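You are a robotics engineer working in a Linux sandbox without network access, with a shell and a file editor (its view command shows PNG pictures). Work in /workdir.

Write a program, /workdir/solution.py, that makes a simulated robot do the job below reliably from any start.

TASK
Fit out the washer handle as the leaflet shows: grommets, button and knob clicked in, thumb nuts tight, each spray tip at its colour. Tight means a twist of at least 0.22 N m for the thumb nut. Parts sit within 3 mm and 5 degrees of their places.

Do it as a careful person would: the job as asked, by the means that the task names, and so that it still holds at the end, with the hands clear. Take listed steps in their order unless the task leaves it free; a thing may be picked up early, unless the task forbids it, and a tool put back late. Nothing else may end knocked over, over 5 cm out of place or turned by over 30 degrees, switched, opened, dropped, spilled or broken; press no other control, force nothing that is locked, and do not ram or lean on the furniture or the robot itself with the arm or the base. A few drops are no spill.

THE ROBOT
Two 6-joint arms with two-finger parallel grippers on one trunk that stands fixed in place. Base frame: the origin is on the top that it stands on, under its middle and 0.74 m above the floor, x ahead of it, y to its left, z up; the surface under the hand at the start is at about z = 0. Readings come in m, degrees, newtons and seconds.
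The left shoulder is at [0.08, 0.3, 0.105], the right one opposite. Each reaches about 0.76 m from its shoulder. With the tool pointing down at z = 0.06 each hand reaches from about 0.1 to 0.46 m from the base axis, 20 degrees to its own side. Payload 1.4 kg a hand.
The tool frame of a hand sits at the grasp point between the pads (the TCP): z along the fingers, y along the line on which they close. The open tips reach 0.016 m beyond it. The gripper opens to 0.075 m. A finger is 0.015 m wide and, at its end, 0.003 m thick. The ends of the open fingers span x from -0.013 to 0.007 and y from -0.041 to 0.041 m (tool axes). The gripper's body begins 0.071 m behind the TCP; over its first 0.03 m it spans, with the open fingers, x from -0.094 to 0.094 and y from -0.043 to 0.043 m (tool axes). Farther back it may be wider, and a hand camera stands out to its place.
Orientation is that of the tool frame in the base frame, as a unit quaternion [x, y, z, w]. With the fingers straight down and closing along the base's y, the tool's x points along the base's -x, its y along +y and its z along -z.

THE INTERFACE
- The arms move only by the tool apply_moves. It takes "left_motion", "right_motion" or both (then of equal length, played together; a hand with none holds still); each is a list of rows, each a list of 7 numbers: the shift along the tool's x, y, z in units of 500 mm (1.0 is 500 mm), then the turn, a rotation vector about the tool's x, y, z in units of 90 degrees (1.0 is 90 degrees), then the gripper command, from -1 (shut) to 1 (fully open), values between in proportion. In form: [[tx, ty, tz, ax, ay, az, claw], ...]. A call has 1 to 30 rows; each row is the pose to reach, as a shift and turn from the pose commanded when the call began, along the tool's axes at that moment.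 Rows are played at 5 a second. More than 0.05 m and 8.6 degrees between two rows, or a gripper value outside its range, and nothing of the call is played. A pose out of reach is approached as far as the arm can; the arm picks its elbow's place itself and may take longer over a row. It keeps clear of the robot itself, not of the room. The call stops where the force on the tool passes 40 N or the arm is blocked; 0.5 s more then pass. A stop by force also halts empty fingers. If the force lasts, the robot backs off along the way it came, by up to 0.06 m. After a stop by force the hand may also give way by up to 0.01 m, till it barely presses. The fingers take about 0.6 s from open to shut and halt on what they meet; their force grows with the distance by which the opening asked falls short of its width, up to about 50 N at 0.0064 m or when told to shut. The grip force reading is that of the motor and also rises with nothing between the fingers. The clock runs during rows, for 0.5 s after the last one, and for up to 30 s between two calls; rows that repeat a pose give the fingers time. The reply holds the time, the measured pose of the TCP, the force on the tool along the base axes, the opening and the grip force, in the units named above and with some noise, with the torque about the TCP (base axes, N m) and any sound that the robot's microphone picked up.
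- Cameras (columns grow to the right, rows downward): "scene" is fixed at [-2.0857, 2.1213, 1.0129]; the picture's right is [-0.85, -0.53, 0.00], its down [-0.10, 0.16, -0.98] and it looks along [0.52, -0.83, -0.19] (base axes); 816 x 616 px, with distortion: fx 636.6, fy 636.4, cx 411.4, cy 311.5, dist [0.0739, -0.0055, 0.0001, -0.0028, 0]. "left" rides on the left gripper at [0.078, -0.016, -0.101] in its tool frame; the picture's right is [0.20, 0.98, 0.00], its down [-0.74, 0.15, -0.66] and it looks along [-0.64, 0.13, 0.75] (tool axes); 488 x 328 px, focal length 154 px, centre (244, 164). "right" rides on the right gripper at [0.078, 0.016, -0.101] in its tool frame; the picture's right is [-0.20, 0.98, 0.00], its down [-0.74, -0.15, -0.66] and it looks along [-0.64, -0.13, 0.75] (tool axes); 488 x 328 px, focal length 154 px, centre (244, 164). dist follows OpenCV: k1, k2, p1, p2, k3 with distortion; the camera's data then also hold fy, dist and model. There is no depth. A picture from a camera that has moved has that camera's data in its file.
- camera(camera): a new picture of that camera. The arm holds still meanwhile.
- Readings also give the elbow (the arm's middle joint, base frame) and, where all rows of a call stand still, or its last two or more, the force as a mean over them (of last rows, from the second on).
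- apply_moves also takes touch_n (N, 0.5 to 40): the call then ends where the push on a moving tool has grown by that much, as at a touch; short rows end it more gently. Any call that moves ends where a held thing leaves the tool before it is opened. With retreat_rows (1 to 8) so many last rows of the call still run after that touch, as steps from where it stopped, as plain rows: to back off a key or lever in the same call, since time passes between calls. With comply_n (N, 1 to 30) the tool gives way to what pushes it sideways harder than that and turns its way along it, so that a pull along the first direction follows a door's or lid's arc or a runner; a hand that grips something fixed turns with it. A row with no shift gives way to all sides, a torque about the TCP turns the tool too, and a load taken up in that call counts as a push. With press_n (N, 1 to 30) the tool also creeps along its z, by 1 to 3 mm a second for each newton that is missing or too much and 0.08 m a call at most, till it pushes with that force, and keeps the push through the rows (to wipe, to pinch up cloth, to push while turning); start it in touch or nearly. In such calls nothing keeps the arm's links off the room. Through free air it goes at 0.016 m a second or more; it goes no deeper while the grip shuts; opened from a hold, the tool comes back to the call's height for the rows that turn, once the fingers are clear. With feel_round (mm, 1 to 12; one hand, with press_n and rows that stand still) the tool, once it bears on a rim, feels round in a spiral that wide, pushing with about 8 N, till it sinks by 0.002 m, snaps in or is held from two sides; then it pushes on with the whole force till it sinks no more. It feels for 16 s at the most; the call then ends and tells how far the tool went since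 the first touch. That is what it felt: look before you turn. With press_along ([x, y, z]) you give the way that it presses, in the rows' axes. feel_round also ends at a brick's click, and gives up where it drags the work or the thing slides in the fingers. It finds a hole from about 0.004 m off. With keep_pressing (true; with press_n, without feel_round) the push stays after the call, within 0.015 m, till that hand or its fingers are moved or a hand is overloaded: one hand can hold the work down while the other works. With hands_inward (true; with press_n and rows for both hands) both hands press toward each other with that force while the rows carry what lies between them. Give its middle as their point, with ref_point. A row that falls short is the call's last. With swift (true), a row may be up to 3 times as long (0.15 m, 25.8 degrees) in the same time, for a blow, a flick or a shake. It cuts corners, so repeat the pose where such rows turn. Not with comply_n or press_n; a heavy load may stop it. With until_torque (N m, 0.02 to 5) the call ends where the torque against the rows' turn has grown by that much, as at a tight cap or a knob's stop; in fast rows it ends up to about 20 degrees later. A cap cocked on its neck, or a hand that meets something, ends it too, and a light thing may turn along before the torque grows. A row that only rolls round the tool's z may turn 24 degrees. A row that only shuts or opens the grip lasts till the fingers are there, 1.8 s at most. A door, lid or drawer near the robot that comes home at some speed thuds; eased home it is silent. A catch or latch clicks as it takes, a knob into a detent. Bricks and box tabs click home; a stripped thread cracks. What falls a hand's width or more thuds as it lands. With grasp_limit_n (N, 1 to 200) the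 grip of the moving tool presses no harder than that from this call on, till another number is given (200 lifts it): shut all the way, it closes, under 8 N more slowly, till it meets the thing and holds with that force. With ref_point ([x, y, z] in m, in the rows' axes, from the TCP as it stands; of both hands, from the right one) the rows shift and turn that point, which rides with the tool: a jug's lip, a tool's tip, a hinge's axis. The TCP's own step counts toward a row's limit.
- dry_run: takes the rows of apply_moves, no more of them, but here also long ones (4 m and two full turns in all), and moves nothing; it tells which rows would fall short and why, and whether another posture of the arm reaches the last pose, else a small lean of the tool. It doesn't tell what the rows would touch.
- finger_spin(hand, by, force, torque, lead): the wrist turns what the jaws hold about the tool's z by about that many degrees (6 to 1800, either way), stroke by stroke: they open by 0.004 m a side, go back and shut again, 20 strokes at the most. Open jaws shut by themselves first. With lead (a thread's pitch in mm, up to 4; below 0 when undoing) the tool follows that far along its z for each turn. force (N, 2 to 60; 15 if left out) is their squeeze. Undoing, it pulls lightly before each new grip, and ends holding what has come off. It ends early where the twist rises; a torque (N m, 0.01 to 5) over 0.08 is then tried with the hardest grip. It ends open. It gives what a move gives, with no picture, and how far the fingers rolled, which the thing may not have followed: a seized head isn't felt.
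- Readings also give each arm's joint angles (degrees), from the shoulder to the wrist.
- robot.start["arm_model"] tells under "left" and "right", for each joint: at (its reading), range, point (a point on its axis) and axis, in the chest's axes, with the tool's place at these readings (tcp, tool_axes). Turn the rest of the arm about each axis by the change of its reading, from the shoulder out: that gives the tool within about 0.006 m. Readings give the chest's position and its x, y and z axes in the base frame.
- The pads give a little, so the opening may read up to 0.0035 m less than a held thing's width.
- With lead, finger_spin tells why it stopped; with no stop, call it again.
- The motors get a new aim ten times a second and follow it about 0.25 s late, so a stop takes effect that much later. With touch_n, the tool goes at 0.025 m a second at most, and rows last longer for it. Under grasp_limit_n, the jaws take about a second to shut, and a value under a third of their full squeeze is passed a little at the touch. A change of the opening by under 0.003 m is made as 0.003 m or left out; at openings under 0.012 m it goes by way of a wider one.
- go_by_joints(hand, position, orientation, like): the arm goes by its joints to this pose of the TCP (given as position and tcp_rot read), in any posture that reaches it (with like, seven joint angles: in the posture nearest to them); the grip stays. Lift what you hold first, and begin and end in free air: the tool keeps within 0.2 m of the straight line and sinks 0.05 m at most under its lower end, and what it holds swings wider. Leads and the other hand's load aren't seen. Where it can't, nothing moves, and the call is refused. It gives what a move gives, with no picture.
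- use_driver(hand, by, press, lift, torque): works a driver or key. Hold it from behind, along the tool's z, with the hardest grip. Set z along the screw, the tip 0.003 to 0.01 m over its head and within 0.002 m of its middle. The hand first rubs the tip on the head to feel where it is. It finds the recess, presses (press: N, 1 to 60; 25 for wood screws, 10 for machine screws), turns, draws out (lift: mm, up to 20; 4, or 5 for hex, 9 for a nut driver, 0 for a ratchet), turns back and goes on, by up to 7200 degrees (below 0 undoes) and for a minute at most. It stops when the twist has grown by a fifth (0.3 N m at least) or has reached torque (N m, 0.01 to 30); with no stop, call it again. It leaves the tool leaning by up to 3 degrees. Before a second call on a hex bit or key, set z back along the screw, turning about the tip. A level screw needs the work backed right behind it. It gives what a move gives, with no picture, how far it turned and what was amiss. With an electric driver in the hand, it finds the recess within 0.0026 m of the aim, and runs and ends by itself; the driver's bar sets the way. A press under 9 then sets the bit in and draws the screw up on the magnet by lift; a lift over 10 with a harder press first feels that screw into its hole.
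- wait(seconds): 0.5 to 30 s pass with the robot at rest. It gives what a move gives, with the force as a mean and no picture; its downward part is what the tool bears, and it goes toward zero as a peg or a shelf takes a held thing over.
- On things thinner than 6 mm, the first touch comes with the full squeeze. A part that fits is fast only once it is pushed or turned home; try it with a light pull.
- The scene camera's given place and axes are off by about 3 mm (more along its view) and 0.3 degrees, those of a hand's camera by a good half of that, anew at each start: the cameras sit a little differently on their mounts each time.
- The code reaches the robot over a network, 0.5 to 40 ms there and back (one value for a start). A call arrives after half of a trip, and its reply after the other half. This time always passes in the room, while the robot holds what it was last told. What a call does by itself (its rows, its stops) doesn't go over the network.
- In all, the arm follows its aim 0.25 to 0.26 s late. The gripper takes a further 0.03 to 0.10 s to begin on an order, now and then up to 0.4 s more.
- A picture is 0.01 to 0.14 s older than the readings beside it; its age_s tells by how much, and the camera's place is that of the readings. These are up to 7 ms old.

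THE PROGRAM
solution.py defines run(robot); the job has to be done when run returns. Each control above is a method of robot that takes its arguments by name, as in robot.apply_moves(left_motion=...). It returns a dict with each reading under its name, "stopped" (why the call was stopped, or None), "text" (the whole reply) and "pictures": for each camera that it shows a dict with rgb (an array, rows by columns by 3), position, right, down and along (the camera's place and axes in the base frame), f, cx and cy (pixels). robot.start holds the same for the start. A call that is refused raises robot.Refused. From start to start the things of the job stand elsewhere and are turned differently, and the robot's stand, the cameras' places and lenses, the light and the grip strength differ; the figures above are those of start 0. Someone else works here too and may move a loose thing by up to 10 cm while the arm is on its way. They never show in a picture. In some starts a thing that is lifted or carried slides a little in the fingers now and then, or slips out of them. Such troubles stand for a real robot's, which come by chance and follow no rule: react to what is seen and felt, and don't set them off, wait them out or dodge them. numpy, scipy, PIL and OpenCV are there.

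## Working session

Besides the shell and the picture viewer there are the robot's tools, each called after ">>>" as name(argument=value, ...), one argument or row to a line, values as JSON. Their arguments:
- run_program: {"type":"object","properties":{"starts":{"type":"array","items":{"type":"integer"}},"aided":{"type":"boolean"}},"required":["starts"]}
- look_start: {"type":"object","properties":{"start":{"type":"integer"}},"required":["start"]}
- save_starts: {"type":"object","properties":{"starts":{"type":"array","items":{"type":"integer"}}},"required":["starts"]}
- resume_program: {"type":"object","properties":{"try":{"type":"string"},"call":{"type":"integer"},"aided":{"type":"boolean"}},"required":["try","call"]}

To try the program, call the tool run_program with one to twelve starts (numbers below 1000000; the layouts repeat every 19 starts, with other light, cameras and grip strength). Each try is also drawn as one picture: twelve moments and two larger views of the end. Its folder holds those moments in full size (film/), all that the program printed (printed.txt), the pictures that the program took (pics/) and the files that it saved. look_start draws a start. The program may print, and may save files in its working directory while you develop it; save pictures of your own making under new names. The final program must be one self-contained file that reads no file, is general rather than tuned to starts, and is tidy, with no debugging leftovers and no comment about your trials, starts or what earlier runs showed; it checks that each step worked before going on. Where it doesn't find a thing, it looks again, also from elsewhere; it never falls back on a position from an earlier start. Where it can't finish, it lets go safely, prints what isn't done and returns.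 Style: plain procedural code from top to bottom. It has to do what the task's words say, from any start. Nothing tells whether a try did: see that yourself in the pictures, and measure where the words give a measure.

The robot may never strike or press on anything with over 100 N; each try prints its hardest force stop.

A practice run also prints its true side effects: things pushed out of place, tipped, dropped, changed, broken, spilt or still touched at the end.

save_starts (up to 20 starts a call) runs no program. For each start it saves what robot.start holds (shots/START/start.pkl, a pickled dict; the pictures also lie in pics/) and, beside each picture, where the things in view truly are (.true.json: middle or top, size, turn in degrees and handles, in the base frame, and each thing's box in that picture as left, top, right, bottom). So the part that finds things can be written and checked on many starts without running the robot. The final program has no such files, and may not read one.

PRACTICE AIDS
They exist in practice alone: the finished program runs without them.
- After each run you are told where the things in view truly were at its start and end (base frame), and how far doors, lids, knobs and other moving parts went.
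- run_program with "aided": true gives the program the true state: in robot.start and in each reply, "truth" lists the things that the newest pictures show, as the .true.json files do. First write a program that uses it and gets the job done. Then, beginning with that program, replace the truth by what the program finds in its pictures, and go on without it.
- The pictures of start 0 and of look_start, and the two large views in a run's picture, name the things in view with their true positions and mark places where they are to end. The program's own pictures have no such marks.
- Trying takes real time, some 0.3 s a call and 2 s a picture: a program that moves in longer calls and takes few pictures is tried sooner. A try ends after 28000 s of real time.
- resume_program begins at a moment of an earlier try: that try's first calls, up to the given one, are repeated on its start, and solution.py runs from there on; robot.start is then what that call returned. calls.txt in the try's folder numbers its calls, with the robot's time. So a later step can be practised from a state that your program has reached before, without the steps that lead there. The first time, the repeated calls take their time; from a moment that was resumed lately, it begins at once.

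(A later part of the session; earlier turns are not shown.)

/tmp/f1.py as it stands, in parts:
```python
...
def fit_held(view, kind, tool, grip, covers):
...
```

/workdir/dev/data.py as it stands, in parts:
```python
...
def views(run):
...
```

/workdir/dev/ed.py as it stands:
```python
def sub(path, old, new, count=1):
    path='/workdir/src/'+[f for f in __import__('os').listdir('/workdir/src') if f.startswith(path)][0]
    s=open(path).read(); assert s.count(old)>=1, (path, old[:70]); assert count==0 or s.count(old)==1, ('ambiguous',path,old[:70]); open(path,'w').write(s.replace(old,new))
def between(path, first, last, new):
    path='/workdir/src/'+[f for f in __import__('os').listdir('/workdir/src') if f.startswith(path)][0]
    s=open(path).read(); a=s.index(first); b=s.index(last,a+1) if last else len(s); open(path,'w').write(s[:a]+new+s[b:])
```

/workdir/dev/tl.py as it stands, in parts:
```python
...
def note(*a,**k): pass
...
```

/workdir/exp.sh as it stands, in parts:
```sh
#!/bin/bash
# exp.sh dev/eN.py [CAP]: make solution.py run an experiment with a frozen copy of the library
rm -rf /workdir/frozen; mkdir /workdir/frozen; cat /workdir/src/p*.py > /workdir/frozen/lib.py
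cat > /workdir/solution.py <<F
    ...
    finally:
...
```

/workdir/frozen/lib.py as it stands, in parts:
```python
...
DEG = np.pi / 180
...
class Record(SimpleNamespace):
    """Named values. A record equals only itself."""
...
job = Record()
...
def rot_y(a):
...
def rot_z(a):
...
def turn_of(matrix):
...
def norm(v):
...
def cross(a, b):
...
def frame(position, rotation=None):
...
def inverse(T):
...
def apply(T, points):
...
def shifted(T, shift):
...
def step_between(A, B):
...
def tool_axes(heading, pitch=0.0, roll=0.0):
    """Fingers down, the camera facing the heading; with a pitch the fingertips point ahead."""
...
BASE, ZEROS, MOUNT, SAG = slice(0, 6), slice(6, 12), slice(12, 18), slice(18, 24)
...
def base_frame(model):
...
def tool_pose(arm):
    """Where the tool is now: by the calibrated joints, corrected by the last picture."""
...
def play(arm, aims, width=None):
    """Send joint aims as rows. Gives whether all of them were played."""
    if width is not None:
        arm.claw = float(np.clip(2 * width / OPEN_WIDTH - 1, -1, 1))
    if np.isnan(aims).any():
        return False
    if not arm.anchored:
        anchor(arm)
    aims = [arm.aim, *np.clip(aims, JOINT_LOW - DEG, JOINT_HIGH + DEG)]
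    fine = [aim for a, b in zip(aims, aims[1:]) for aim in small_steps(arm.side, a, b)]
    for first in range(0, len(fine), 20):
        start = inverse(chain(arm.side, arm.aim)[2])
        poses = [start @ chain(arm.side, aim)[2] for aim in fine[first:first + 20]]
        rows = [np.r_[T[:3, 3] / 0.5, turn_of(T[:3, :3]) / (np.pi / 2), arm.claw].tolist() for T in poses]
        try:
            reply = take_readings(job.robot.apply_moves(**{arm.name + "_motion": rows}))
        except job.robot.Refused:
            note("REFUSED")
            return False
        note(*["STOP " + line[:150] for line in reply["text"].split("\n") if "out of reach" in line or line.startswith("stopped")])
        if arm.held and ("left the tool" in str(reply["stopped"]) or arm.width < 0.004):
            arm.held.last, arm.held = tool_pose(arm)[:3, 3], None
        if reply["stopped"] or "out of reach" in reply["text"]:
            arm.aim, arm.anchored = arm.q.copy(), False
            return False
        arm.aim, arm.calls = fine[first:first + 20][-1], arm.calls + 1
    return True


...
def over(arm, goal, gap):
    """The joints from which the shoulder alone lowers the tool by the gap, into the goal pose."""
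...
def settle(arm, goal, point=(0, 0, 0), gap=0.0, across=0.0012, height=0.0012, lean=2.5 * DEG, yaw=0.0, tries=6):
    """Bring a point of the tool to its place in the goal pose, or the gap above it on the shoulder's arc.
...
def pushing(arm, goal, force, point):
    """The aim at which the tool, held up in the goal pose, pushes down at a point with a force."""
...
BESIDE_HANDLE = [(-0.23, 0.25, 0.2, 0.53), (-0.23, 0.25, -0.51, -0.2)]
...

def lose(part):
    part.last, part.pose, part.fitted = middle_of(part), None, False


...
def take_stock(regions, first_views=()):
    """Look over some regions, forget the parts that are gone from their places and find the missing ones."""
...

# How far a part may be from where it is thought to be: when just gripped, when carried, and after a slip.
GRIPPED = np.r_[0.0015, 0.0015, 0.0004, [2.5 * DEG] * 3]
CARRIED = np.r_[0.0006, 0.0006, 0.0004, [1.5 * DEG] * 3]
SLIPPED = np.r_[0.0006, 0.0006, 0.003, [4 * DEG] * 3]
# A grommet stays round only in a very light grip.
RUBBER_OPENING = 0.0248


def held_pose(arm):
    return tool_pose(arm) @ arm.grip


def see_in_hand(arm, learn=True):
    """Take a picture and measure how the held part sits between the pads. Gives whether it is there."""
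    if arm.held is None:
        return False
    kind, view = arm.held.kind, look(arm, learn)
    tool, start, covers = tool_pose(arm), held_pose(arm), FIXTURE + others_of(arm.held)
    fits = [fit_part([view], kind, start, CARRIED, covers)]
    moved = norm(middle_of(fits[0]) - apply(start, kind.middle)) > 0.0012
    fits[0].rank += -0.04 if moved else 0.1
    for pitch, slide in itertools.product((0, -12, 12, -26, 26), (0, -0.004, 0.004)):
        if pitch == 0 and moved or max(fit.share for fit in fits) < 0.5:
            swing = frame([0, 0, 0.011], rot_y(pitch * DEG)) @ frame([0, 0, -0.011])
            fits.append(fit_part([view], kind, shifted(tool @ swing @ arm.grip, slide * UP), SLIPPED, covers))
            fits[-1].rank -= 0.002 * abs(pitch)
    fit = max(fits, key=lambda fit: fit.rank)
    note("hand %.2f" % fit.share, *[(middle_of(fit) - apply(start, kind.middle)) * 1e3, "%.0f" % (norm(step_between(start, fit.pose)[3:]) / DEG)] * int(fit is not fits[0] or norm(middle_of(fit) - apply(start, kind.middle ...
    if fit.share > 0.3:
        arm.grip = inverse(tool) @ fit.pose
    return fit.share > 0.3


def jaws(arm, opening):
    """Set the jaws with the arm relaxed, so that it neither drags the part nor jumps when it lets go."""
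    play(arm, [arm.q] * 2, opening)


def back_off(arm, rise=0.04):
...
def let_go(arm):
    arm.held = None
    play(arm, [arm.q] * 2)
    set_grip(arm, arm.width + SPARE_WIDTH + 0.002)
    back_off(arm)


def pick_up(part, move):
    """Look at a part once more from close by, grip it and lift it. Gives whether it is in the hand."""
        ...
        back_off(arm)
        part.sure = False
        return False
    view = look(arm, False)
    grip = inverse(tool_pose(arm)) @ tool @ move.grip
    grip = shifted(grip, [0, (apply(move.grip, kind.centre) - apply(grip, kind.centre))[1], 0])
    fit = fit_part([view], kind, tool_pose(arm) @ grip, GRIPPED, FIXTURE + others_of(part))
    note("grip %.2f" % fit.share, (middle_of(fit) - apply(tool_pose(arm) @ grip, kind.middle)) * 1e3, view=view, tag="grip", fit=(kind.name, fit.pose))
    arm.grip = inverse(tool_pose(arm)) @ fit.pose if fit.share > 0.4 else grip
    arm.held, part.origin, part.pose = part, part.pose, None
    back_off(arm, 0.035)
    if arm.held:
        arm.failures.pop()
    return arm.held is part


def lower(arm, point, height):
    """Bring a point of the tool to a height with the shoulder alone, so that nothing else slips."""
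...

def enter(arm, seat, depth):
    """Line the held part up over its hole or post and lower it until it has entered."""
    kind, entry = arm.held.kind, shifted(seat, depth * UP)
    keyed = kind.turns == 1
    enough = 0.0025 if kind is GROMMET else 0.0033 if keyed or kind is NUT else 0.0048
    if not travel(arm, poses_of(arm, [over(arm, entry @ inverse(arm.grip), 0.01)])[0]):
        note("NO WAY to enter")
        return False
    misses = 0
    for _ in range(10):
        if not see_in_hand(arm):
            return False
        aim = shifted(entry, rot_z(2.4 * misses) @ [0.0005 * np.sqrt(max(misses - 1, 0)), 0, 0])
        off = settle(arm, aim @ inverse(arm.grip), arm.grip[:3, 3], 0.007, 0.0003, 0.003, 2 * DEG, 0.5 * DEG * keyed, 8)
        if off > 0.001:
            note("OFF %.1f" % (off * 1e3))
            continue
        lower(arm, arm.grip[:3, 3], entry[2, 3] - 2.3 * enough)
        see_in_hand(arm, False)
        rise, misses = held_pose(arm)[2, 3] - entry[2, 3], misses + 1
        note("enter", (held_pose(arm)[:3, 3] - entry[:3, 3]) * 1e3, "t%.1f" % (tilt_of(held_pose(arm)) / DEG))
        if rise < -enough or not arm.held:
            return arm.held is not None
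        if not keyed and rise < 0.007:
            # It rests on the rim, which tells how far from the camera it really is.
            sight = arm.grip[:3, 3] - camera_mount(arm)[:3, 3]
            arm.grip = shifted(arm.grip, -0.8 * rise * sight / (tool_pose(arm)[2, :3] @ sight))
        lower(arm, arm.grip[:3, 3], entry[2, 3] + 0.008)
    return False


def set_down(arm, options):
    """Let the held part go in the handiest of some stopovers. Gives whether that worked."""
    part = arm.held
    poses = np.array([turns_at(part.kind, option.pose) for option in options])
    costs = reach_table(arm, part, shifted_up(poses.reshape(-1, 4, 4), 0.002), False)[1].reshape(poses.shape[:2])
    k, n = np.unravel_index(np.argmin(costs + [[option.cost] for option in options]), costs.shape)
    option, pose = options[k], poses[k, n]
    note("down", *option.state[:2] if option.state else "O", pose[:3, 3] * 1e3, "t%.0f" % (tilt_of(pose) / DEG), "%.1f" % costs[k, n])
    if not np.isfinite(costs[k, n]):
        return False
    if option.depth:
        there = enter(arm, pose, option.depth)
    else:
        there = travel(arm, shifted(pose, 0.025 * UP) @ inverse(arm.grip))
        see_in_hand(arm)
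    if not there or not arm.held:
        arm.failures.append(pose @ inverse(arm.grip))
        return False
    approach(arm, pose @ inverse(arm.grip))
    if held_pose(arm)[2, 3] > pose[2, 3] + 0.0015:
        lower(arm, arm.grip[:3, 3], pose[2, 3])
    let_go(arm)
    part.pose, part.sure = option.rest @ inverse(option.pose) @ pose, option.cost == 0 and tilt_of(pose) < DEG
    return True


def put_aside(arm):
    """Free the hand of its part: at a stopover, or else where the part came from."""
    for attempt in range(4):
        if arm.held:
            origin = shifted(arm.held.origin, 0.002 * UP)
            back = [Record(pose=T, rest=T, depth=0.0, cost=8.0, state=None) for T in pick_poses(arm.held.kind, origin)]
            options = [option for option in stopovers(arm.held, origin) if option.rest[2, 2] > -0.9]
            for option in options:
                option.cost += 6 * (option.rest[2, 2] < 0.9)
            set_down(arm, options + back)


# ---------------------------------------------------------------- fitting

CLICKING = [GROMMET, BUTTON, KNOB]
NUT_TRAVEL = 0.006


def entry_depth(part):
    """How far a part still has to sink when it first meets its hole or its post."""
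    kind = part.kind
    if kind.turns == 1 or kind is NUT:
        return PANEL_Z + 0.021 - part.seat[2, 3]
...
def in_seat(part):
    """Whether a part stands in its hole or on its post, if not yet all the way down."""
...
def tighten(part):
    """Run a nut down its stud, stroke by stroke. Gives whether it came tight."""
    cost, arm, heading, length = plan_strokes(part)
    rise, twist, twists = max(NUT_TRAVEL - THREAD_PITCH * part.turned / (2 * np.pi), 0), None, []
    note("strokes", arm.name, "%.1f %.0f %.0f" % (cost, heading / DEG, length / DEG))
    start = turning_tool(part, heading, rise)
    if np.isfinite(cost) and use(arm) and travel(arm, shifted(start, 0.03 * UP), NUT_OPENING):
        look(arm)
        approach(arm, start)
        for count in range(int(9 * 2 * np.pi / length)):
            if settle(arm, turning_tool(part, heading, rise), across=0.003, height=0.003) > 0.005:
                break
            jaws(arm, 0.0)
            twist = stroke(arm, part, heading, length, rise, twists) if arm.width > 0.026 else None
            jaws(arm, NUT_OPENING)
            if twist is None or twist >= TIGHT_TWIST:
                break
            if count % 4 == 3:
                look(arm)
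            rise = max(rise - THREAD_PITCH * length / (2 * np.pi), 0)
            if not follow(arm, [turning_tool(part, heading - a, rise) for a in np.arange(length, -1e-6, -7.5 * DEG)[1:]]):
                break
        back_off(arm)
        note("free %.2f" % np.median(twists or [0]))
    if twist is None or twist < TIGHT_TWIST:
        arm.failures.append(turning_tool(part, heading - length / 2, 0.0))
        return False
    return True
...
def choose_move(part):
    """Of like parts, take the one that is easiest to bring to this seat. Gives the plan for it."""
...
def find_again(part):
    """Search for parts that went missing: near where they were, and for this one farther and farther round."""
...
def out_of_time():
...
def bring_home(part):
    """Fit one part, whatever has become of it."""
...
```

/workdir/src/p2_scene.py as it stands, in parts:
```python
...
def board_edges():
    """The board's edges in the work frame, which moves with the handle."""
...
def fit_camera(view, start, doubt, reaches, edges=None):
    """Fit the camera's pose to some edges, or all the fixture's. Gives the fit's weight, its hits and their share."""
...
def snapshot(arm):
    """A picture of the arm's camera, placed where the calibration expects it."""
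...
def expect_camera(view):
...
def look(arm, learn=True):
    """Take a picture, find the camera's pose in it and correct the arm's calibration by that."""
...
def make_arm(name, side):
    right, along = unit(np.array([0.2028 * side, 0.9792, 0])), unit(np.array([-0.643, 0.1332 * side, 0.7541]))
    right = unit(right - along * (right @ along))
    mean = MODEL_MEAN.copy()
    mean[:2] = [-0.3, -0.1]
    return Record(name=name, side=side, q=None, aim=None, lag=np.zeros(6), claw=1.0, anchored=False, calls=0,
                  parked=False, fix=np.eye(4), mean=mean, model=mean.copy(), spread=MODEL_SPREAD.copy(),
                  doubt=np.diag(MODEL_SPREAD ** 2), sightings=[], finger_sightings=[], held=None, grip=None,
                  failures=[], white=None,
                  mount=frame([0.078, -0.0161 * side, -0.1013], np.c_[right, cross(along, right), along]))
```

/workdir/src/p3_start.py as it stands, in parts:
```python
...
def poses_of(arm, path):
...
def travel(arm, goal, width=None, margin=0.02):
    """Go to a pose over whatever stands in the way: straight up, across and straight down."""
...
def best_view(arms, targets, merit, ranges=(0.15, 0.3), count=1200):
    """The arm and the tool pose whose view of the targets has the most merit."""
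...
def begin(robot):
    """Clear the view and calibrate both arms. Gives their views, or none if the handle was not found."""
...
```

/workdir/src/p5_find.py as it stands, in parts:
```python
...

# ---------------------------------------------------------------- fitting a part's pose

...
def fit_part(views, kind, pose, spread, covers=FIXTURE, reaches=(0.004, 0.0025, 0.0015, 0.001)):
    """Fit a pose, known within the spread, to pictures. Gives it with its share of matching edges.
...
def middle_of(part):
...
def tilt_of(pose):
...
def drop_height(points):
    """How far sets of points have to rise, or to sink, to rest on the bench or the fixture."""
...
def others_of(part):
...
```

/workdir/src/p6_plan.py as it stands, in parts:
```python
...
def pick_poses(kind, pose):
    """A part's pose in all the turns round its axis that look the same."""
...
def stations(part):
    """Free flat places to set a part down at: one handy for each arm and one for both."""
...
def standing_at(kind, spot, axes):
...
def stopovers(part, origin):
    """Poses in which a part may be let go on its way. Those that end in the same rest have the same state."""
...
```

```bash
cd /workdir; cat src/p8_run.py; cat /tmp/f1.py; cat dev/full.py dev/aid.py dev/ed.py
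```

```text
# ---------------------------------------------------------------- the job, step by step


def glance(part, slant=0.0):
    """A picture of a part that has just been worked on, if the hand's camera sees it at a slant from where it is."""
    views = views_of(middle_of(part), part.kind.radius, [look(arm) for arm in job.arms if not arm.parked])
    return [view for view in views if norm(unit(view.pose[:3, 3] - middle_of(part))[:2]) > slant]


def fasten(part):
    """Check a part that has been put in its seat, and push or turn it home if it needs that."""
    kind = part.kind
    if kind not in CLICKING or not snapped():
        if kind is NUT or kind in CLICKING and part.pushes < 2:
            rise = check_seat(part, glance(part), 0.009 if kind is NUT else 0.004)
        else:
            rise = check_seat(part, glance(part, 0.22))
        if rise is None:
            examine(part)
        elif kind is NUT:
            part.fitted = tighten(part)
        elif (part.pushes >= 2 and rise < 0.001) if kind in CLICKING else rise < 0.0022:
            part.fitted = True
        elif kind.turns != 1:
            push_home(part)
    if part.fitted or kind in CLICKING and snapped():
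        part.pose, part.fitted = part.seat, True


def loose_like(part):
    """The loose parts whose places are known and that would do for this part's seat, the plainest first."""
    alike = [other for other in job.parts if other.kind is part.kind and not other.fitted and other.pose is not None
             and (other is part or not in_seat(other))]
    return sorted(alike, key=lambda other: (tilt_of(other.pose) > 3 * DEG) + norm(middle_of(other) - part.seat[:3, 3]))


def exchange(part, other):
    for name in ("pose", "last", "sure"):
        vars(part)[name], vars(other)[name] = vars(other)[name], vars(part)[name]


def choose_move(part):
    """Of like parts, take the one that is easiest to bring to this seat. Gives the plan for it."""
    best = None
    for other in loose_like(part):
        exchange(part, other)
        move = plan_move(part)
        exchange(part, other)
        if move and (best is None or move.cost < best[0].cost):
            best = move, other
        if best and best[0].cost < 4:
            break
    if best:
        exchange(part, best[1])
    return best and best[0]


def find_again(part):
    """Search for parts that went missing: near where they were, and for this one farther and farther round."""
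    for lost in job.parts:
        if lost.pose is None and lost.last is not None:
            place, lost.last = lost.last, None
            search_near(place)
    for regions in (BESIDE_HANDLE, ROUND_HANDLE, OUTSKIRTS, BESIDE_HANDLE + ROUND_HANDLE):
        if not loose_like(part):
            take_stock(regions)
    return bool(loose_like(part))


def carry(part, move):
    """Pick a part up and take it to its seat or to the next stopover."""
    arm = move.arm
    if pick_up(part, move):
        job.heard.clear()
        part.pushes, part.turned = 0, 0.0
        if not (set_down(arm, move.stopovers) if move.stopovers else insert(arm)):
            put_aside(arm)


def out_of_time():
    return job.reply["clock"] > 6000


def bring_home(part):
    """Fit one part, whatever has become of it."""
    job.heard.clear()
    stuck = 0
    for attempt in range(20):
        note(end=True)
        if part.fitted or out_of_time() or any(arm.held for arm in job.arms) or not find_again(part):
            return
        if part.pose is not None and in_seat(part) and stuck < (1 if part.kind.turns == 1 else 4):
            fasten(part)
            stuck += 1
            continue
        move = choose_move(part)
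        if move is None:
            note("NO PLAN", part.kind.name)
            other = loose_like(part)[0]
            if other.sure and attempt > 2:
                return
            search_near(middle_of(other)) if other.sure else examine(other)
        elif not part.sure:
            examine(part)
        elif part.kind is NUT and stuck:
            return
        else:
            stuck = 0
            carry(part, move)


def inspect():
    """Look the handle over once more and strike off the parts that are no longer in their places."""
    views = survey(spots_in((-0.08, 0.09), (-0.17, 0.18)), 1.6)
    for part in job.parts:
        if part.fitted and part.kind is not GROMMET:
            note(part.kind.name)
            rise = check_seat(part, views_of(middle_of(part), part.kind.radius, views))
            part.fitted = rise is not None and rise < 0.0025
            if rise is None:
                lose(part)
    note(end=True)


def ready_for(part):
    """Whether what lies under a part is in place."""
    return all(other.fitted for other in job.parts[:job.parts.index(part)] if norm((other.seat - part.seat)[:2, 3]) < 0.001)


def run(robot):
    views = begin(robot)
    if not views:
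        print("Nothing is done: the handle was not found.")
        return
    take_stock(BESIDE_HANDLE, views)
    views.clear()
    for _ in range(3):
        for part in job.parts:
            if not part.fitted and ready_for(part):
                bring_home(part)
                note("==", part.kind.name, part.fitted, round(job.reply["clock"]), end=True)
        inspect()
        if all(part.fitted for part in job.parts):
            break
    for arm in job.arms:
        put_aside(arm)
        park(arm)
    missing = [part.kind.name for part in job.parts if not part.fitted]
    print("Not done: " + ", ".join(missing) + "." if missing else "All parts are fitted.")
CARRIED = np.r_[0.0004, 0.0004, 0.0008, [1 * DEG] * 3]
SLIPPED = np.r_[0.0004, 0.0004, 0.002, [1.5 * DEG] * 3]
def fit_held(view, kind, tool, grip, covers):
    fits = [fit_part([view], kind, tool @ grip, CARRIED, covers)]
    moved = norm(middle_of(fits[0]) - apply(tool @ grip, kind.middle)) > 0.0015
    for pitch, slide in itertools.product((0, -14, 14), (-0.003, 0.003, -0.007)):
        if pitch == 0 and moved or max(fit.share for fit in fits) < (0.35 if pitch else 0.55):
            swing = frame([0, 0, 0.011], rot_y(pitch * DEG)) @ frame([0, 0, -0.011])
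            fits.append(fit_part([view], kind, shifted(tool @ swing @ grip, slide * UP), SLIPPED * [1,1,1,*[1+abs(pitch)/7]*3], covers))
            fits[-1].rank -= (0.02 if moved else 0.12) + 0.012 * abs(pitch)
    return max(fits, key=lambda fit: fit.rank)
_run=run
def out_of_time(): return job.reply['clock']>CAP
def experiment(robot):
    try: _run(robot)
    finally: note(end=True)
    T=[]
    for L in robot.truths[::-1][:14]:
        for t in L:
            if t['name'] in PART_NAMES and not any(o['name']==t['name'] and norm(np.array(o['centre'])-t['centre'])<0.008 for o in T): T.append(dict(t,at=to_work(t['centre'])))
    bad=[]
    for p in job.parts if T else []:
        want=apply(p.seat,p.kind.middle); c=[t for t in T if t['name'] in p.kind.name]
        t=min(c,key=lambda t:norm(t['at']-want)) if c else None
        if t is None or norm(t['at']-want)>0.03: bad.append(p.kind.name+' unseen')
        elif norm((t['at']-want)[:2])>0.003 or abs((t['at']-want)[2])>0.002 or t['tilt']>3: bad.append('%s %s t%d'%(p.kind.name,((t['at']-want)*1e3).round(),t['tilt']))
    N=open('notes.txt').read()
    print('VERDICT',bad,{k:N.count(k) for k in ('pick ','enter ','NOT ENT','NO WAY','NO PLAN','STOP','OFF','SLIP','UNFIT','stock','examine','thud','pop') if N.count(k)})
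_snapshot=snapshot
LIGHT=[]
def snapshot(arm):
    v=_snapshot(arm); v.light=dict(k=len(LIGHT),name=arm.name,call=len(job.robot.log)-1,f=v.f,centre=v.centre,width=v.width,q=v.q); LIGHT.append(v.light); return v
_look=look
def look(arm,learn=True):
    v=_look(arm,learn); v.light.update(pose=v.pose,fitted=v.fitted,white=arm.white,tool=tool_pose(arm),mount=camera_mount(arm),parts=[(p.kind.name,p.pose) for p in job.parts]); return v
def truth_raw(name):
    for t in job.robot.truths[::-1]:
        o=[x for x in t if x['name']==name]
        if o: return o
    return []
def to_work(p,h=None):
    h=h or truth_raw('washer handle')[0]
    return rot_z(-(h['yaw']+90)*DEG)@(np.array(p)-[h['centre'][0],h['centre'][1],0])+[0.024,0,0]
PART_NAMES=('spray tip','hose hook','gun holder','tip cleaner','grommet','thumb nut','stop button','soap knob')
LINE=[]
def note(*a,view=None,end=False,**k):
    if not hasattr(job,'robot'): return
    if view is not None and k.get('fit'): view.light.setdefault('fits',[]).append((k['tag'],*k['fit']))
    LINE.extend(('['+' '.join('%.1f'%x for x in v)+']') if isinstance(v,np.ndarray) else str(v) for v in a)
    if end and LINE: open('notes.txt','a').write('#%d v%d '%(len(job.robot.log),len(LIGHT))+' '.join(LINE)+'\n'); LINE.clear()
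def sub(path, old, new, count=1):
    path='/workdir/src/'+[f for f in __import__('os').listdir('/workdir/src') if f.startswith(path)][0]
    s=open(path).read(); assert s.count(old)>=1, (path, old[:70]); assert count==0 or s.count(old)==1, ('ambiguous',path,old[:70]); open(path,'w').write(s.replace(old,new))
def between(path, first, last, new):
    path='/workdir/src/'+[f for f in __import__('os').listdir('/workdir/src') if f.startswith(path)][0]
    s=open(path).read(); a=s.index(first); b=s.index(last,a+1) if last else len(s); open(path,'w').write(s[:a]+new+s[b:])
```

```bash
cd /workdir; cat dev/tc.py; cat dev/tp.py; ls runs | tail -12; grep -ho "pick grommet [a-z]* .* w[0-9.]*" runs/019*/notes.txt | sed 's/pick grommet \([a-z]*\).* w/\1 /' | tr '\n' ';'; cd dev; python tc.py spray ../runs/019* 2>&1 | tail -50
```

```text
exec(open('tl.py').read())
seats=make_parts(); rows=[]
for run in sys.argv[2:]:
    log,V=load(run); W=work_of(log)
    for i,v in enumerate(V):
        for tag,name,T in getattr(v,'fits',[]):
            if tag!='hand' or sys.argv[1] not in name: continue
            a,b=log[v.call-2][2],log[v.call-1][2]; key=v.name+'_position'
            if key not in a or key not in b or a[key][2]-b[key][2]<0.0035 or a[key][2]-b[key][2]>0.024: continue
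            k=KINDS[name]; at=apply(T,k.middle); p=min([s for s in seats if s.kind is k],key=lambda s:norm(s.seat[:3,3]-at))
            p0,_=true_near(log,v.call-2,W,name,at,0.03); p1,tl=true_near(log,v.call-1,W,name,at,0.03)
            if p0 is None or p1 is None or norm((p0-p.seat[:3,3])[:2])>0.01: continue
            zt=p.seat[2,3]+{'spr':0.016,'gro':0.007,'tip':0.0177}[sys.argv[1][:3]]+k.middle[2]
            sh=apply(W,[0.08,0.3*(1 if v.name=='left' else -1),0.105]); u=unit((p0-sh)*[1,1,0]); r=(p0-sh)@u
            c=p0+u*(p0[2]-zt)*(zt-k.middle[2]-0.105)/r-p.seat[:3,3]; e=p1-p.seat[:3,3]; w=cross(UP,u)
            rows.append((c@u*1e3,c@w*1e3,(p1[2]-zt)*1e3,e@u*1e3,e@w*1e3,np.arccos(-v.tool[2,2])/DEG,(p0[2]-zt)*1e3))
R=np.array(rows); ok=R[:,2]<-4
print('in ',ok.sum(),R[ok].mean(0).round(1),R[ok].std(0).round(1)); print('out',(~ok).sum(),R[~ok].mean(0).round(1),R[~ok].std(0).round(1))
print(' '.join('%s(%.1f %.1f>%.1f %.1f z%.0f L%.0f)'%('IN' if r[2]<-4 else '',r[0],r[1],r[3],r[4],r[2],r[5]) for r in R if np.hypot(r[0],r[1])<1.6 or r[2]<-4))
from harness import *; library(globals())
def note(*a,**k): pass
def world(run):
    V=load_views(run); h=V[-1].handle[0] if V[-1].handle else V[0].handle[0]
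    job.left,job.right=job.arms=make_arm('left',1),make_arm('right',-1); job.unexplored=[]; job.mapped=[]
    for a in job.arms:
        a.model[:2]=-np.array(h['centre'][:2])+[0.024,0]; a.width=0.075
    for v in V: v.arm=job.arms[v.name=='right']; v.maps=None
    V=[v for v in V if v.tag!='close']; balance_colours(V); job.parts=make_parts()
    find_parts(V,BESIDE_HANDLE)
if __name__=='__main__':
  for run in [r for r in RUNS if len(sys.argv)<2 or r.split('start')[1] in sys.argv[1:]]:
    t0=time.time(); world(run); out=[]; t1=time.time(); T=pickle.load(open(f'/workdir/runs/{run}/truth.pkl','rb'))
    for p in job.parts:
        if p.pose is None: out.append('MISSING '+p.kind.name); continue
        t=min([t for t in T if t['name'] in p.kind.name] or [dict(at=np.zeros(3),tilt=0)],key=lambda t:norm(t['at']-middle_of(p))); e=(middle_of(p)-t['at'])*1000; tl=tilt_of(p.pose)/DEG
        if norm(e)>5.5 or abs(tl-t['tilt'])>6: out.append(f"ERR {p.kind.name} e{e.round()} tilt {tl:.0f}/{t['tilt']}")
    for p in job.parts:
        if not loose_like(p): continue
        m=choose_move(p); tl=tilt_of(p.pose)/DEG
        if m is None: out.append(f'{p.kind.name[:5]}{middle_of(p)[:2].round(2)} t{tl:.0f} NONE')
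        elif m.stopovers or m.cost>5 or tl>8: out.append(f"{p.kind.name[:5]} t{tl:.0f} {m.arm.name[0]} {m.cost:.1f}"+(f" ->{m.stopovers[0].state[0]} t{tilt_of(m.stopovers[0].rest)/DEG:.0f}" if m.stopovers else ''))
        if p.kind is NUT:
            c,a,h,l=plan_strokes(p)
            if c>4: out.append(f'str {a.name[0]} {c:.1f} {l/DEG:.0f}')
        p.pose=p.seat; p.fitted=True
    print(run,job.left.model[:2].round(2),round(t1-t0),round(time.time()-t1),'s',out,flush=True)
016_start9
017_start9
018_start3
018_start5
018_start9
019_start11
019_start13
019_start17
019_start2
019_start4
019_start6
020_start17
left 24.9;left 23.2;right 24.6;right 24.9;right 24.9;left 25.2;left 23.2;left 24.8;left 24.4;left 24.8;left 24.8;left 25.0;right 25.0;right 25.1;right 25.2;right 25.0;left 25.2;left 23.3;right 25.2;left 25.2;left 25.2;left 23.3;right 25.2;right 25.2;right 24.4;left 25.2;left 24.7;left 25.2;right 24.7;left 25.0;left 25.2;left 25.2;right 25.2;right 24.7;left 24.7;right 23.4;right 24.4;in  25 [  0.2  -0.2 -10.7  -0.   -0.1  25.6   6.1] [ 0.7  0.5  2.9  0.3  0.3 12.8  1.7]
out 87 [ 2.  -0.8 -0.8  2.3 -0.7 32.3  6.5] [2.  1.  0.9 1.9 1.  9.6 2.9]
IN(-1.2 0.1>-0.7 0.1 z-5 L41) (1.4 -0.3>1.9 -0.3 z-0 L31) IN(0.5 -0.3>-0.1 -0.4 z-4 L23) (-0.3 -0.2>1.0 -0.2 z-1 L31) (1.1 -1.0>1.2 -1.2 z-1 L30) IN(0.0 -0.2>0.0 -0.4 z-11 L32) IN(-0.8 -0.3>0.2 -0.3 z-12 L14) IN(0.1 0.2>-0.2 -0.3 z-11 L30) (0.7 -0.4>0.4 -0.2 z-2 L16) IN(0.7 0.4>-0.1 0.7 z-13 L13) IN(0.2 -0.5>-0.9 -0.2 z-10 L49) (0.5 -1.4>1.2 -1.4 z-1 L32) (1.3 -0.9>2.0 -0.9 z-1 L32) (0.7 -0.0>1.4 -0.0 z-3 L32) (1.3 -0.9>2.0 -0.9 z-1 L32) IN(0.6 -0.0>0.1 0.2 z-11 L31) IN(0.7 -0.1>0.2 0.0 z-4 L15) IN(0.7 -0.1>0.2 0.0 z-13 L13) IN(0.8 -0.6>0.0 -0.3 z-7 L39) (1.1 -0.7>1.6 -0.7 z-1 L31) IN(0.7 -0.7>0.2 -0.5 z-13 L30) (-0.3 0.4>0.7 0.4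 z-1 L42) (-0.1 0.4>0.7 0.4 z-2 L41) (0.7 -0.5>0.4 -1.0 z-2 L43) (-0.3 1.2>0.1 1.2 z-1 L42) IN(-1.1 0.6>-0.1 -0.2 z-12 L41) IN(1.1 -0.9>-0.1 -0.1 z-13 L15) IN(0.7 -0.3>0.1 -0.3 z-13 L7) (0.9 -0.6>1.2 -0.8 z-1 L39) IN(-1.1 -0.0>0.0 -0.0 z-11 L40) (-0.2 -0.9>0.5 -0.9 z-2 L39) IN(-0.5 -0.1>-0.0 -0.1 z-7 L39) IN(-0.1 0.5>0.1 -0.0 z-12 L14) (-0.9 -0.1>-0.0 -0.1 z-2 L25) IN(1.0 -0.3>-0.0 -0.1 z-13 L23) IN(-0.8 -0.1>0.0 -0.1 z-8 L15) (0.3 -1.1>0.8 -1.1 z-2 L40) (1.0 -0.6>2.1 -1.4 z-1 L40) (0.5 -0.4>0.3 0.2 z-2 L51) (0.8 -0.4>0.3 0.2 z-2 L50) (0.8 -0.4>1.2 0.5 z-2 L51) IN(0.6 0.5>0.3 0.2 z-13 L48) (1.3 -0.8>-0.9 -0.2 z-2 L32) (1.2 -0.8>1.8 -0.8 z-1 L32) IN(0.8 0.1>-0.1 0.3 z-10 L29) IN(-0.4 0.0>0.1 0.0 z-11 L15) (1.3 -0.3>1.0 -1.0 z-1 L16) IN(0.1 -1.0>0.3 -0.2 z-13 L15) (0.6 -1.1>-0.8 -0.5 z-2 L9) IN(0.6 -1.1>-0.1 0.3 z-12 L8)
```

```bash
cd /workdir/dev; cat > /tmp/ed1.py <<'EOF'
exec(open('ed.py').read())
between('p7','# How far a part may be from where it is thought to be','def held_pose','''# How far a part may be from where it is thought to be: when just gripped, when carried, and after a slip.
GRIPPED = np.r_[0.0015, 0.0015, 0.0004, [2.5 * DEG] * 3]
CARRIED = np.r_[0.0004, 0.0004, 0.0008, [1 * DEG] * 3]
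SLID = np.r_[0.0004, 0.0004, 0.002, [1.5 * DEG] * 3]
SWUNG = np.r_[0.0004, 0.0004, 0.002, [4.5 * DEG] * 3]
# A grommet stays round only in a very light grip.
RUBBER_OPENING = 0.0237
# Where to aim in turn until a part enters: in mm away from the camera and across its view.
ENTRY_SEARCH = [(0, 0), (-1, 0), (0.8, 0), (-0.4, 0.9), (-0.4, -0.9), (-2, 0), (1.8, 0), (0, 0)]


''')
between('p7','def see_in_hand','def jaws','''def fit_held(view, kind, tool, grip, covers):
    """Fit a held part to a picture. Where it doesn't sit as it did, try the ways in which it may have slipped."""
    fits = [fit_part([view], kind, tool @ grip, CARRIED, covers)]
    moved = norm(middle_of(fits[0]) - apply(tool @ grip, kind.middle)) > 0.0015
    for pitch, slide in itertools.product((0, -14, 14), (-0.003, 0.003, -0.007)):
        if pitch == 0 and moved or max(fit.share for fit in fits) < (0.35 if pitch else 0.55):
            swing = frame([0, 0, 0.011], rot_y(pitch * DEG)) @ frame([0, 0, -0.011])
            start = shifted(tool @ swing @ grip, slide * UP)
            fits.append(fit_part([view], kind, start, SWUNG if pitch else SLID, covers))
            fits[-1].rank -= (0.02 if moved else 0.12) + 0.012 * abs(pitch)
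    return max(fits, key=lambda fit: fit.rank)


def see_in_hand(arm, learn=True):
    """Take a picture and measure how the held part sits between the pads. Gives whether it is there."""
    if arm.held is None:
        return False
    part, view = arm.held, look(arm, learn)
    tool = tool_pose(arm)
    fit = fit_held(view, part.kind, tool, arm.first_grip, FIXTURE + others_of(part))
    slip = step_between(tool @ arm.first_grip @ frame(part.kind.middle), fit.pose @ frame(part.kind.middle))
    slipped = norm(slip[:3]) > 0.002 or norm(slip[3:]) > 6 * DEG
    note("hand %.2f" % fit.share, *[slip[:3] * 1e3, "%.0f" % (norm(slip[3:]) / DEG)] * int(slipped or norm(slip[:3]) > 0.0006), *["SLIP"] * int(slipped), view=view, tag="hand", fit=(part.kind.name, fit.pose))
    if fit.share > 0.3:
        arm.grip = inverse(tool) @ fit.pose
        arm.first_grip = arm.grip if slipped and fit.share > 0.5 else arm.first_grip
    elif part.kind is GROMMET:
        # The jaws stand where they were told to, so only the picture tells that a grommet is gone.
        note("GONE")
        part.last, arm.held = tool[:3, 3], None
    return arm.held is not None


''')
sub('p7','''    arm.grip = inverse(tool_pose(arm)) @ fit.pose if fit.share > 0.4 else grip
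    arm.held, part.origin, part.pose = part, part.pose, None
    back_off(arm, 0.035)
''','''    arm.grip = arm.first_grip = inverse(tool_pose(arm)) @ fit.pose if fit.share > 0.4 else grip
    arm.held, part.origin, part.pose = part, part.pose, None
    back_off(arm, 0.035)
    if kind is GROMMET and not see_in_hand(arm):
        part.pose, part.last, part.sure = part.origin, None, False
''')
between('p7','def enter(','def set_down','''def enter(arm, seat, depth):
    """Line the held part up over its hole or post and lower it until it has entered."""
    kind, entry = arm.held.kind, shifted(seat, depth * UP)
    keyed = kind.turns == 1
    enough = 0.0025 if kind is GROMMET else 0.0033 if keyed or kind is NUT else 0.0048
    if not travel(arm, poses_of(arm, [over(arm, entry @ inverse(arm.grip), 0.01)])[0]):
        note("NO WAY to enter")
        return False
    searched, unsettled = 0, 0
    while searched < len(ENTRY_SEARCH) and unsettled < 5 and see_in_hand(arm):
        sight = entry[:3, 3] - (tool_pose(arm) @ arm.mount)[:3, 3]
        aim = shifted(entry, rot_z(np.arctan2(sight[1], sight[0])) @ [*ENTRY_SEARCH[searched], 0] / 1000)
        off = settle(arm, aim @ inverse(arm.grip), arm.grip[:3, 3], 0.007, 0.0003, 0.003, 2 * DEG, 0.5 * DEG * keyed, 8)
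        if off > 0.001:
            note("OFF %.1f" % (off * 1e3))
            unsettled += 1
            if unsettled % 2 == 0:
                back_off(arm, 0.006)
            continue
        lower(arm, arm.grip[:3, 3], entry[2, 3] - 2.3 * enough)
        see_in_hand(arm, False)
        note("enter", (held_pose(arm)[:3, 3] - entry[:3, 3]) * 1e3, "t%.1f" % (tilt_of(held_pose(arm)) / DEG))
        if kind is not GROMMET and arm.held and 0.0008 < entry[2, 3] - held_pose(arm)[2, 3] < enough:
            play(arm, [pushing(arm, shifted(tool_pose(arm), -0.002 * UP), 6, entry[:3, 3])] * 2)
            see_in_hand(arm, False)
            note("urged", (held_pose(arm)[:3, 3] - entry[:3, 3]) * 1e3)
        if not arm.held or held_pose(arm)[2, 3] < entry[2, 3] - enough:
            return arm.held is not None
        searched += 1
        lower(arm, arm.grip[:3, 3], entry[2, 3] + 0.008)
    job.shaken = True
    return False


''')
between('p7','def put_aside','# ---------------------------------------------------------------- fitting','''def put_aside(arm):
    """Free the hand of its part: at a stopover, where the part came from, or else as it hangs."""
    for attempt in range(5):
        if arm.held:
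            kind, origin = arm.held.kind, shifted(arm.held.origin, 0.002 * UP)
            options = [option for option in stopovers(arm.held, origin)
                       if option.rest[2, 2] > -0.9 and not (attempt and option.depth)]
            for option in options:
                option.cost += 6 * (option.rest[2, 2] < 0.9)
            options += [Record(pose=T, rest=T, depth=0.0, cost=8.0, state=None) for T in pick_poses(kind, origin)]
            for spot, heading, pitch in itertools.product(stations(arm.held), range(0, 360, 30), (0, 20)):
                T = standing_at(kind, spot, tool_axes(heading * DEG, pitch * DEG) @ arm.grip[:3, :3])
                options.append(Record(pose=T, rest=T, depth=0.0, cost=14.0, state=None))
            set_down(arm, options)
    if arm.held:
        part = arm.held
        back_off(arm, drop_height(apply(held_pose(arm), part.kind.skin)) + 0.001)
        part.last = held_pose(arm)[:3, 3]
        let_go(arm)


''')
sub('p7','''            if count % 4 == 3:
                look(arm)
''','''            if count % 4 == 3:
                look(arm, False)
''')
sub('p7','''        back_off(arm)
        note("free''','''        back_off(arm)
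        job.shaken = True
        note("free''')
sub('p2','held=None, grip=None,\n                  failures=[], white=None,','held=None, grip=None,\n                  first_grip=None, failures=[], white=None,')
sub('p1','''            arm.aim, arm.anchored = arm.q.copy(), False
''','''            arm.aim, arm.anchored, job.shaken = arm.q.copy(), False, job.shaken or bool(reply["stopped"])
''')
sub('p7','''def lose(part):''','''def drifts_in(views):
    """The shifts on the bench by which the work frame would fit the panel, and the board, as pictures show them."""
    H = block_diag(np.diag(np.tile([0.005, 0.005, 2 * DEG], 2) ** -2.0), *[np.linalg.inv(view.doubt) for view in views])
    g = np.zeros(len(H))
    for (k, view), (n, edges) in itertools.product(enumerate(views), enumerate((PANEL_EDGES, board_edges()))):
        expect_camera(view)
        expected, J = view.pose, np.zeros((6, len(H)))
        J[:, 3 * n:3 * n + 3] = np.eye(6)[:, [0, 1, 5]]
        J[:3, 3 * n + 2] = cross(UP, expected[:3, 3])
        loose = view.doubt + J[:, :6] @ np.linalg.inv(H[:6, :6] * 0 + np.diag(np.tile([0.005, 0.005, 2 * DEG], 2) ** -2.0)) @ J[:, :6].T
        weight, hits, share = fit_camera(view, expected, loose, (14, 9, 6, 4, 3, 2, 1.5), edges)
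        if hits > 25 and share > 0.5:
            J[:, 6 + 6 * k:12 + 6 * k] = np.eye(6)
            weight = weight @ np.linalg.inv(np.eye(6) + POSE_NOISE / 4 @ weight)
            H, g = H + J.T @ weight @ J, g + J.T @ weight @ step_between(expected, view.pose)
    return [frame([x, y, 0], rot_z(angle)) for x, y, angle in np.linalg.solve(H, g)[:6].reshape(2, 3)]


def realign():
    """The handle lies loose on its board. Measure how far it has been pushed, and move the work frame with it."""
    job.shaken, views = False, []
    for side in (1, -1, 0):
        marks = np.array([(x, 0.13 * side + y, PANEL_Z) for x in (-0.09, 0.03) for y in (-0.06, 0.06)]
                         + [(-0.137, 0.2 * side + y, BOARD_Z) for y in (-0.15, 0, 0.15)])
        _, arm, pose = best_view(job.arms, marks, lambda arm, poses, seen: np.minimum(seen, 0.7).sum(1), (0.2, 0.3))
        if pose is not None and use(arm) and travel(arm, pose):
            views.append(snapshot(arm))
    drift, board_drift = drifts_in(views)
    note("realign", len(views), drift[:2, 3] * 1e3, "%.2f" % (drift[1, 0] / DEG), board_drift[:2, 3] * 1e3, "%.2f" % (board_drift[1, 0] / DEG), end=True)
    job.board = drift @ inverse(board_drift) @ job.board
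    for arm in job.arms:
        for model in (arm.model, arm.mean):
            base = drift @ base_frame(model)
            model[BASE] = np.r_[base[:3, 3], turn_of(base[:3, :3])]
        arm.sightings = [(q, lag, torque, drift @ seen, weight) for q, lag, torque, seen, weight in arm.sightings]
        arm.fix = np.eye(4)
    for part in job.parts:
        if part.pose is not None and not in_seat(part):
            part.pose = drift @ part.pose


def lose(part):''')
sub('p7','''    H = block_diag(np.diag(np.tile([0.005, 0.005, 2 * DEG], 2) ** -2.0), *[np.linalg.inv(view.doubt) for view in views])
''','''    leeway = np.diag(np.tile([0.005, 0.005, 2 * DEG], 2) ** 2)
    H = np.linalg.inv(block_diag(leeway, *[view.doubt for view in views]))
''')
sub('p7','''        loose = view.doubt + J[:, :6] @ np.linalg.inv(H[:6, :6] * 0 + np.diag(np.tile([0.005, 0.005, 2 * DEG], 2) ** -2.0)) @ J[:, :6].T
''','''        loose = view.doubt + J[:, :6] @ leeway @ J[:, :6].T
''')
sub('p8','''        if part.fitted or out_of_time() or any(arm.held for arm in job.arms) or not find_again(part):
            return
''','''        if job.shaken:
            realign()
        if part.fitted or out_of_time() or not find_again(part):
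            return
''')
EOF
python /tmp/ed1.py; sed -i 's/job.unexplored=\[\]; job.mapped=\[\]/job.unexplored=[]; job.board=np.eye(4)/' tp.py; (time python tp.py 17 3) 2>&1 | tail -8; cat tl.py
```

```text
013_start17 [-0.32 -0.09] 23 16 s ['red s t89 r 8.7']

real	0m40.141s
user	0m39.230s
sys	0m0.783s
from harness import *; library(globals())
import sys
def load(run):
    log=pickle.load(open(f'/workdir/runs/{run}/log.pkl','rb')); return log, light_views(run)
def things(r):
    t=r.get('truth') or []
    return t['things'] if isinstance(t,dict) else t
KINDS={k.name:k for k in TIPS+[CLEANER,GROMMET,NUT,BUTTON,KNOB,HOOK,HOLDER]}
def work_of(log):
    """base->work transform from the last true places of seated things"""
    P=[];H=None
    for n,k,r in log[::-1]:
        for t in things(r):
            if t['name']=='washer handle' and H is None: H=t
        if H: break
    R=rot_z(-(H['yaw']+90)*DEG); T=frame([0.024,0,0],R)@frame(-np.array([*H['centre'][:2],0]))
    seats=[apply(p.seat,p.kind.middle) for p in make_parts() if p.kind.turns!=1]; A=[];B=[]; got=set()
    for n,k,r in log[::-1][:400]:
        for t in things(r):
            p=apply(T,t['centre']); j=np.argmin(norm(seats-p))
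            if norm(seats[j]-p)<0.0035 and (j,tuple(t['centre'])) not in got: got.add((j,tuple(t['centre']))); A.append(p); B.append(seats[j])
    A,B=np.array(A),np.array(B); a=A-A.mean(0); b=B-B.mean(0); ang=np.arctan2(np.sum(a[:,0]*b[:,1]-a[:,1]*b[:,0]),np.sum(a[:,:2]*b[:,:2]))
    return frame(B.mean(0)*[1,1,0],rot_z(ang))@frame(-A.mean(0)*[1,1,0])@T
def true_near(log,call,W,name,at,limit=0.03):
    c=[t for t in things(log[call][2]) if t['name'] in name]
    t=min(c,key=lambda t:norm(apply(W,t['centre'])-at),default=None)
    return (apply(W,t['centre']),t['tilt']) if t and norm(apply(W,t['centre'])-at)<limit else (None,None)
def note(*a,**k): pass
job.left,job.right=job.arms=make_arm('left',1),make_arm('right',-1); job.unexplored=[]; job.picture_size=(328,488)
def revive(v):
    loaded(v); arm=job.arms[v.name=='right']; job.focal=v.f; arm.white=v.white; arm.model[MOUNT]=step_between(arm.mount,v.mount)
    v.arm=arm; v.free=free_of_hand(arm,v.width); v.maps=None
    v.known=[Record(kind=KINDS[n],pose=T) for n,T in v.parts if T is not None]; v.covers=solids_of(v.known)
    return v
def patch(v,c,radius,img=None,n=170):
    p,d=project(v,c); r=max(int((radius*1.25+0.012)*v.f/d),12); x,y=np.rint(p).astype(int); s=n/(2*r)
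    M=np.array([[-s,0,n/2+s*x],[0,-s,n/2+s*y]],float); im=cv2.warpAffine(v.image if img is None else img,M,(n,n),flags=cv2.INTER_CUBIC)
    if img is None: im=(255*(np.clip(im[...,::-1],0,255)/255)**0.65)
    else: im=np.dstack([im]*3)
    return im.astype('u1').copy(),lambda P:(P@M[:,:2].T+M[:,2]-0.5).round().astype(int)
def merit_tile(v,k,T,covers):
    im,pix=patch(v,apply(T,k.middle),k.radius); f=trace(v,k,T,covers,0.001)
    if f:
        for p,m in zip(pix(f.pixels),f.merit): dots(im,[p],(0,255,0) if m>0.4 else (0,200,255) if m>0.1 else (0,0,255))
    return im
job.board=np.eye(4)
```

```bash
cd /workdir; cat > dev/e10.py <<'EOF'
def experiment(robot):
    views=begin(robot); take_stock(BESIDE_HANDLE,views); views.clear()
    realign(); realign()
    # a false drift must be measured back
    d=frame([0.002,-0.003,0],rot_z(0.5*DEG))
    job.board=d@job.board
    for arm in job.arms:
        for model in (arm.model, arm.mean):
            base = d @ base_frame(model); model[BASE] = np.r_[base[:3, 3], turn_of(base[:3, :3])]
        arm.sightings = [(q, lag, torque, d @ seen, weight) for q, lag, torque, seen, weight in arm.sightings]
    realign(); note('board',job.board[:2,3]*1e3,job.board[1,0]/DEG,end=True)
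    bring_home(job.parts[0]); note(end=True)
    p=job.parts[12]; m=choose_move(p)
    if pick_up(p,m): put_aside(m.arm)
    note(end=True); print(open('notes.txt').read())
EOF
./exp.sh dev/e10.py
cat > build.sh <<'EOF'
#!/bin/bash
# build.sh: the self-contained program, without the note() lines, in final.py
cat /workdir/src/p1*.py > /tmp/cat.py
for f in /workdir/src/p[2-9]*.py; do printf '\n\n' >> /tmp/cat.py; cat $f >> /tmp/cat.py; done
grep -vE '^\s*note\(' /tmp/cat.py > /workdir/final.py
python /workdir/dev/lint.py /workdir/final.py
EOF
chmod +x build.sh
cat > dev/lint.py <<'EOF'
import ast,sys,builtins,re,symtable
src=open(sys.argv[1]).read(); tree=ast.parse(src)
names=[n for n in ast.walk(tree) if isinstance(n,ast.Name)]
loads={n.id for n in names if isinstance(n.ctx,ast.Load)}
top={}
for n in tree.body:
    if isinstance(n,(ast.FunctionDef,ast.ClassDef)):
        if n.name in top: print('twice',n.name)
        top[n.name]=n.lineno
    elif isinstance(n,ast.Assign):
        for t in n.targets:
            for m in ast.walk(t):
                if isinstance(m,ast.Name): top[m.id]=n.lineno
    elif isinstance(n,(ast.Import,ast.ImportFrom)):
        for a in n.names: top[a.asname or a.name]=n.lineno
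print('unused globals',[k for k in top if k not in loads and k!='run'])
def walk(t):
    for s in t.get_symbols():
        if t.get_type()!='module' and s.is_global() and s.get_name() not in top and not hasattr(builtins,s.get_name()): print('undefined',s.get_name(),'in',t.get_name())
    for c in t.get_children(): walk(c)
walk(symtable.symtable(src,'x','exec'))
for f in ast.walk(tree):
    if isinstance(f,ast.FunctionDef):
        L={n.id for n in ast.walk(f) if isinstance(n,ast.Name) and isinstance(n.ctx,ast.Load)}
        S={n.id for n in ast.walk(f) if isinstance(n,ast.Name) and isinstance(n.ctx,ast.Store)}|{a.arg for a in f.args.args}
        u=[s for s in S-L if s!='_']
        if u: print('unused in',f.name,u)
stored={n.attr for n in ast.walk(tree) if isinstance(n,ast.Attribute) and isinstance(n.ctx,ast.Store)}|{k.arg for n in ast.walk(tree) if isinstance(n,ast.Call) and getattr(n.func,'id','')=='Record' for k in n.keywords if k.arg}
read={n.attr for n in ast.walk(tree) if isinstance(n,ast.Attribute) and isinstance(n.ctx,ast.Load)}
print('attributes never read',stored-read)
print(len(src.split('\n')),'lines; longer than 130:',[i+1 for i,l in enumerate(src.split('\n')) if len(l)>130])
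EOF
./build.sh
```

```text
unused globals []
attributes never read set()
2373 lines; longer than 130: []
```

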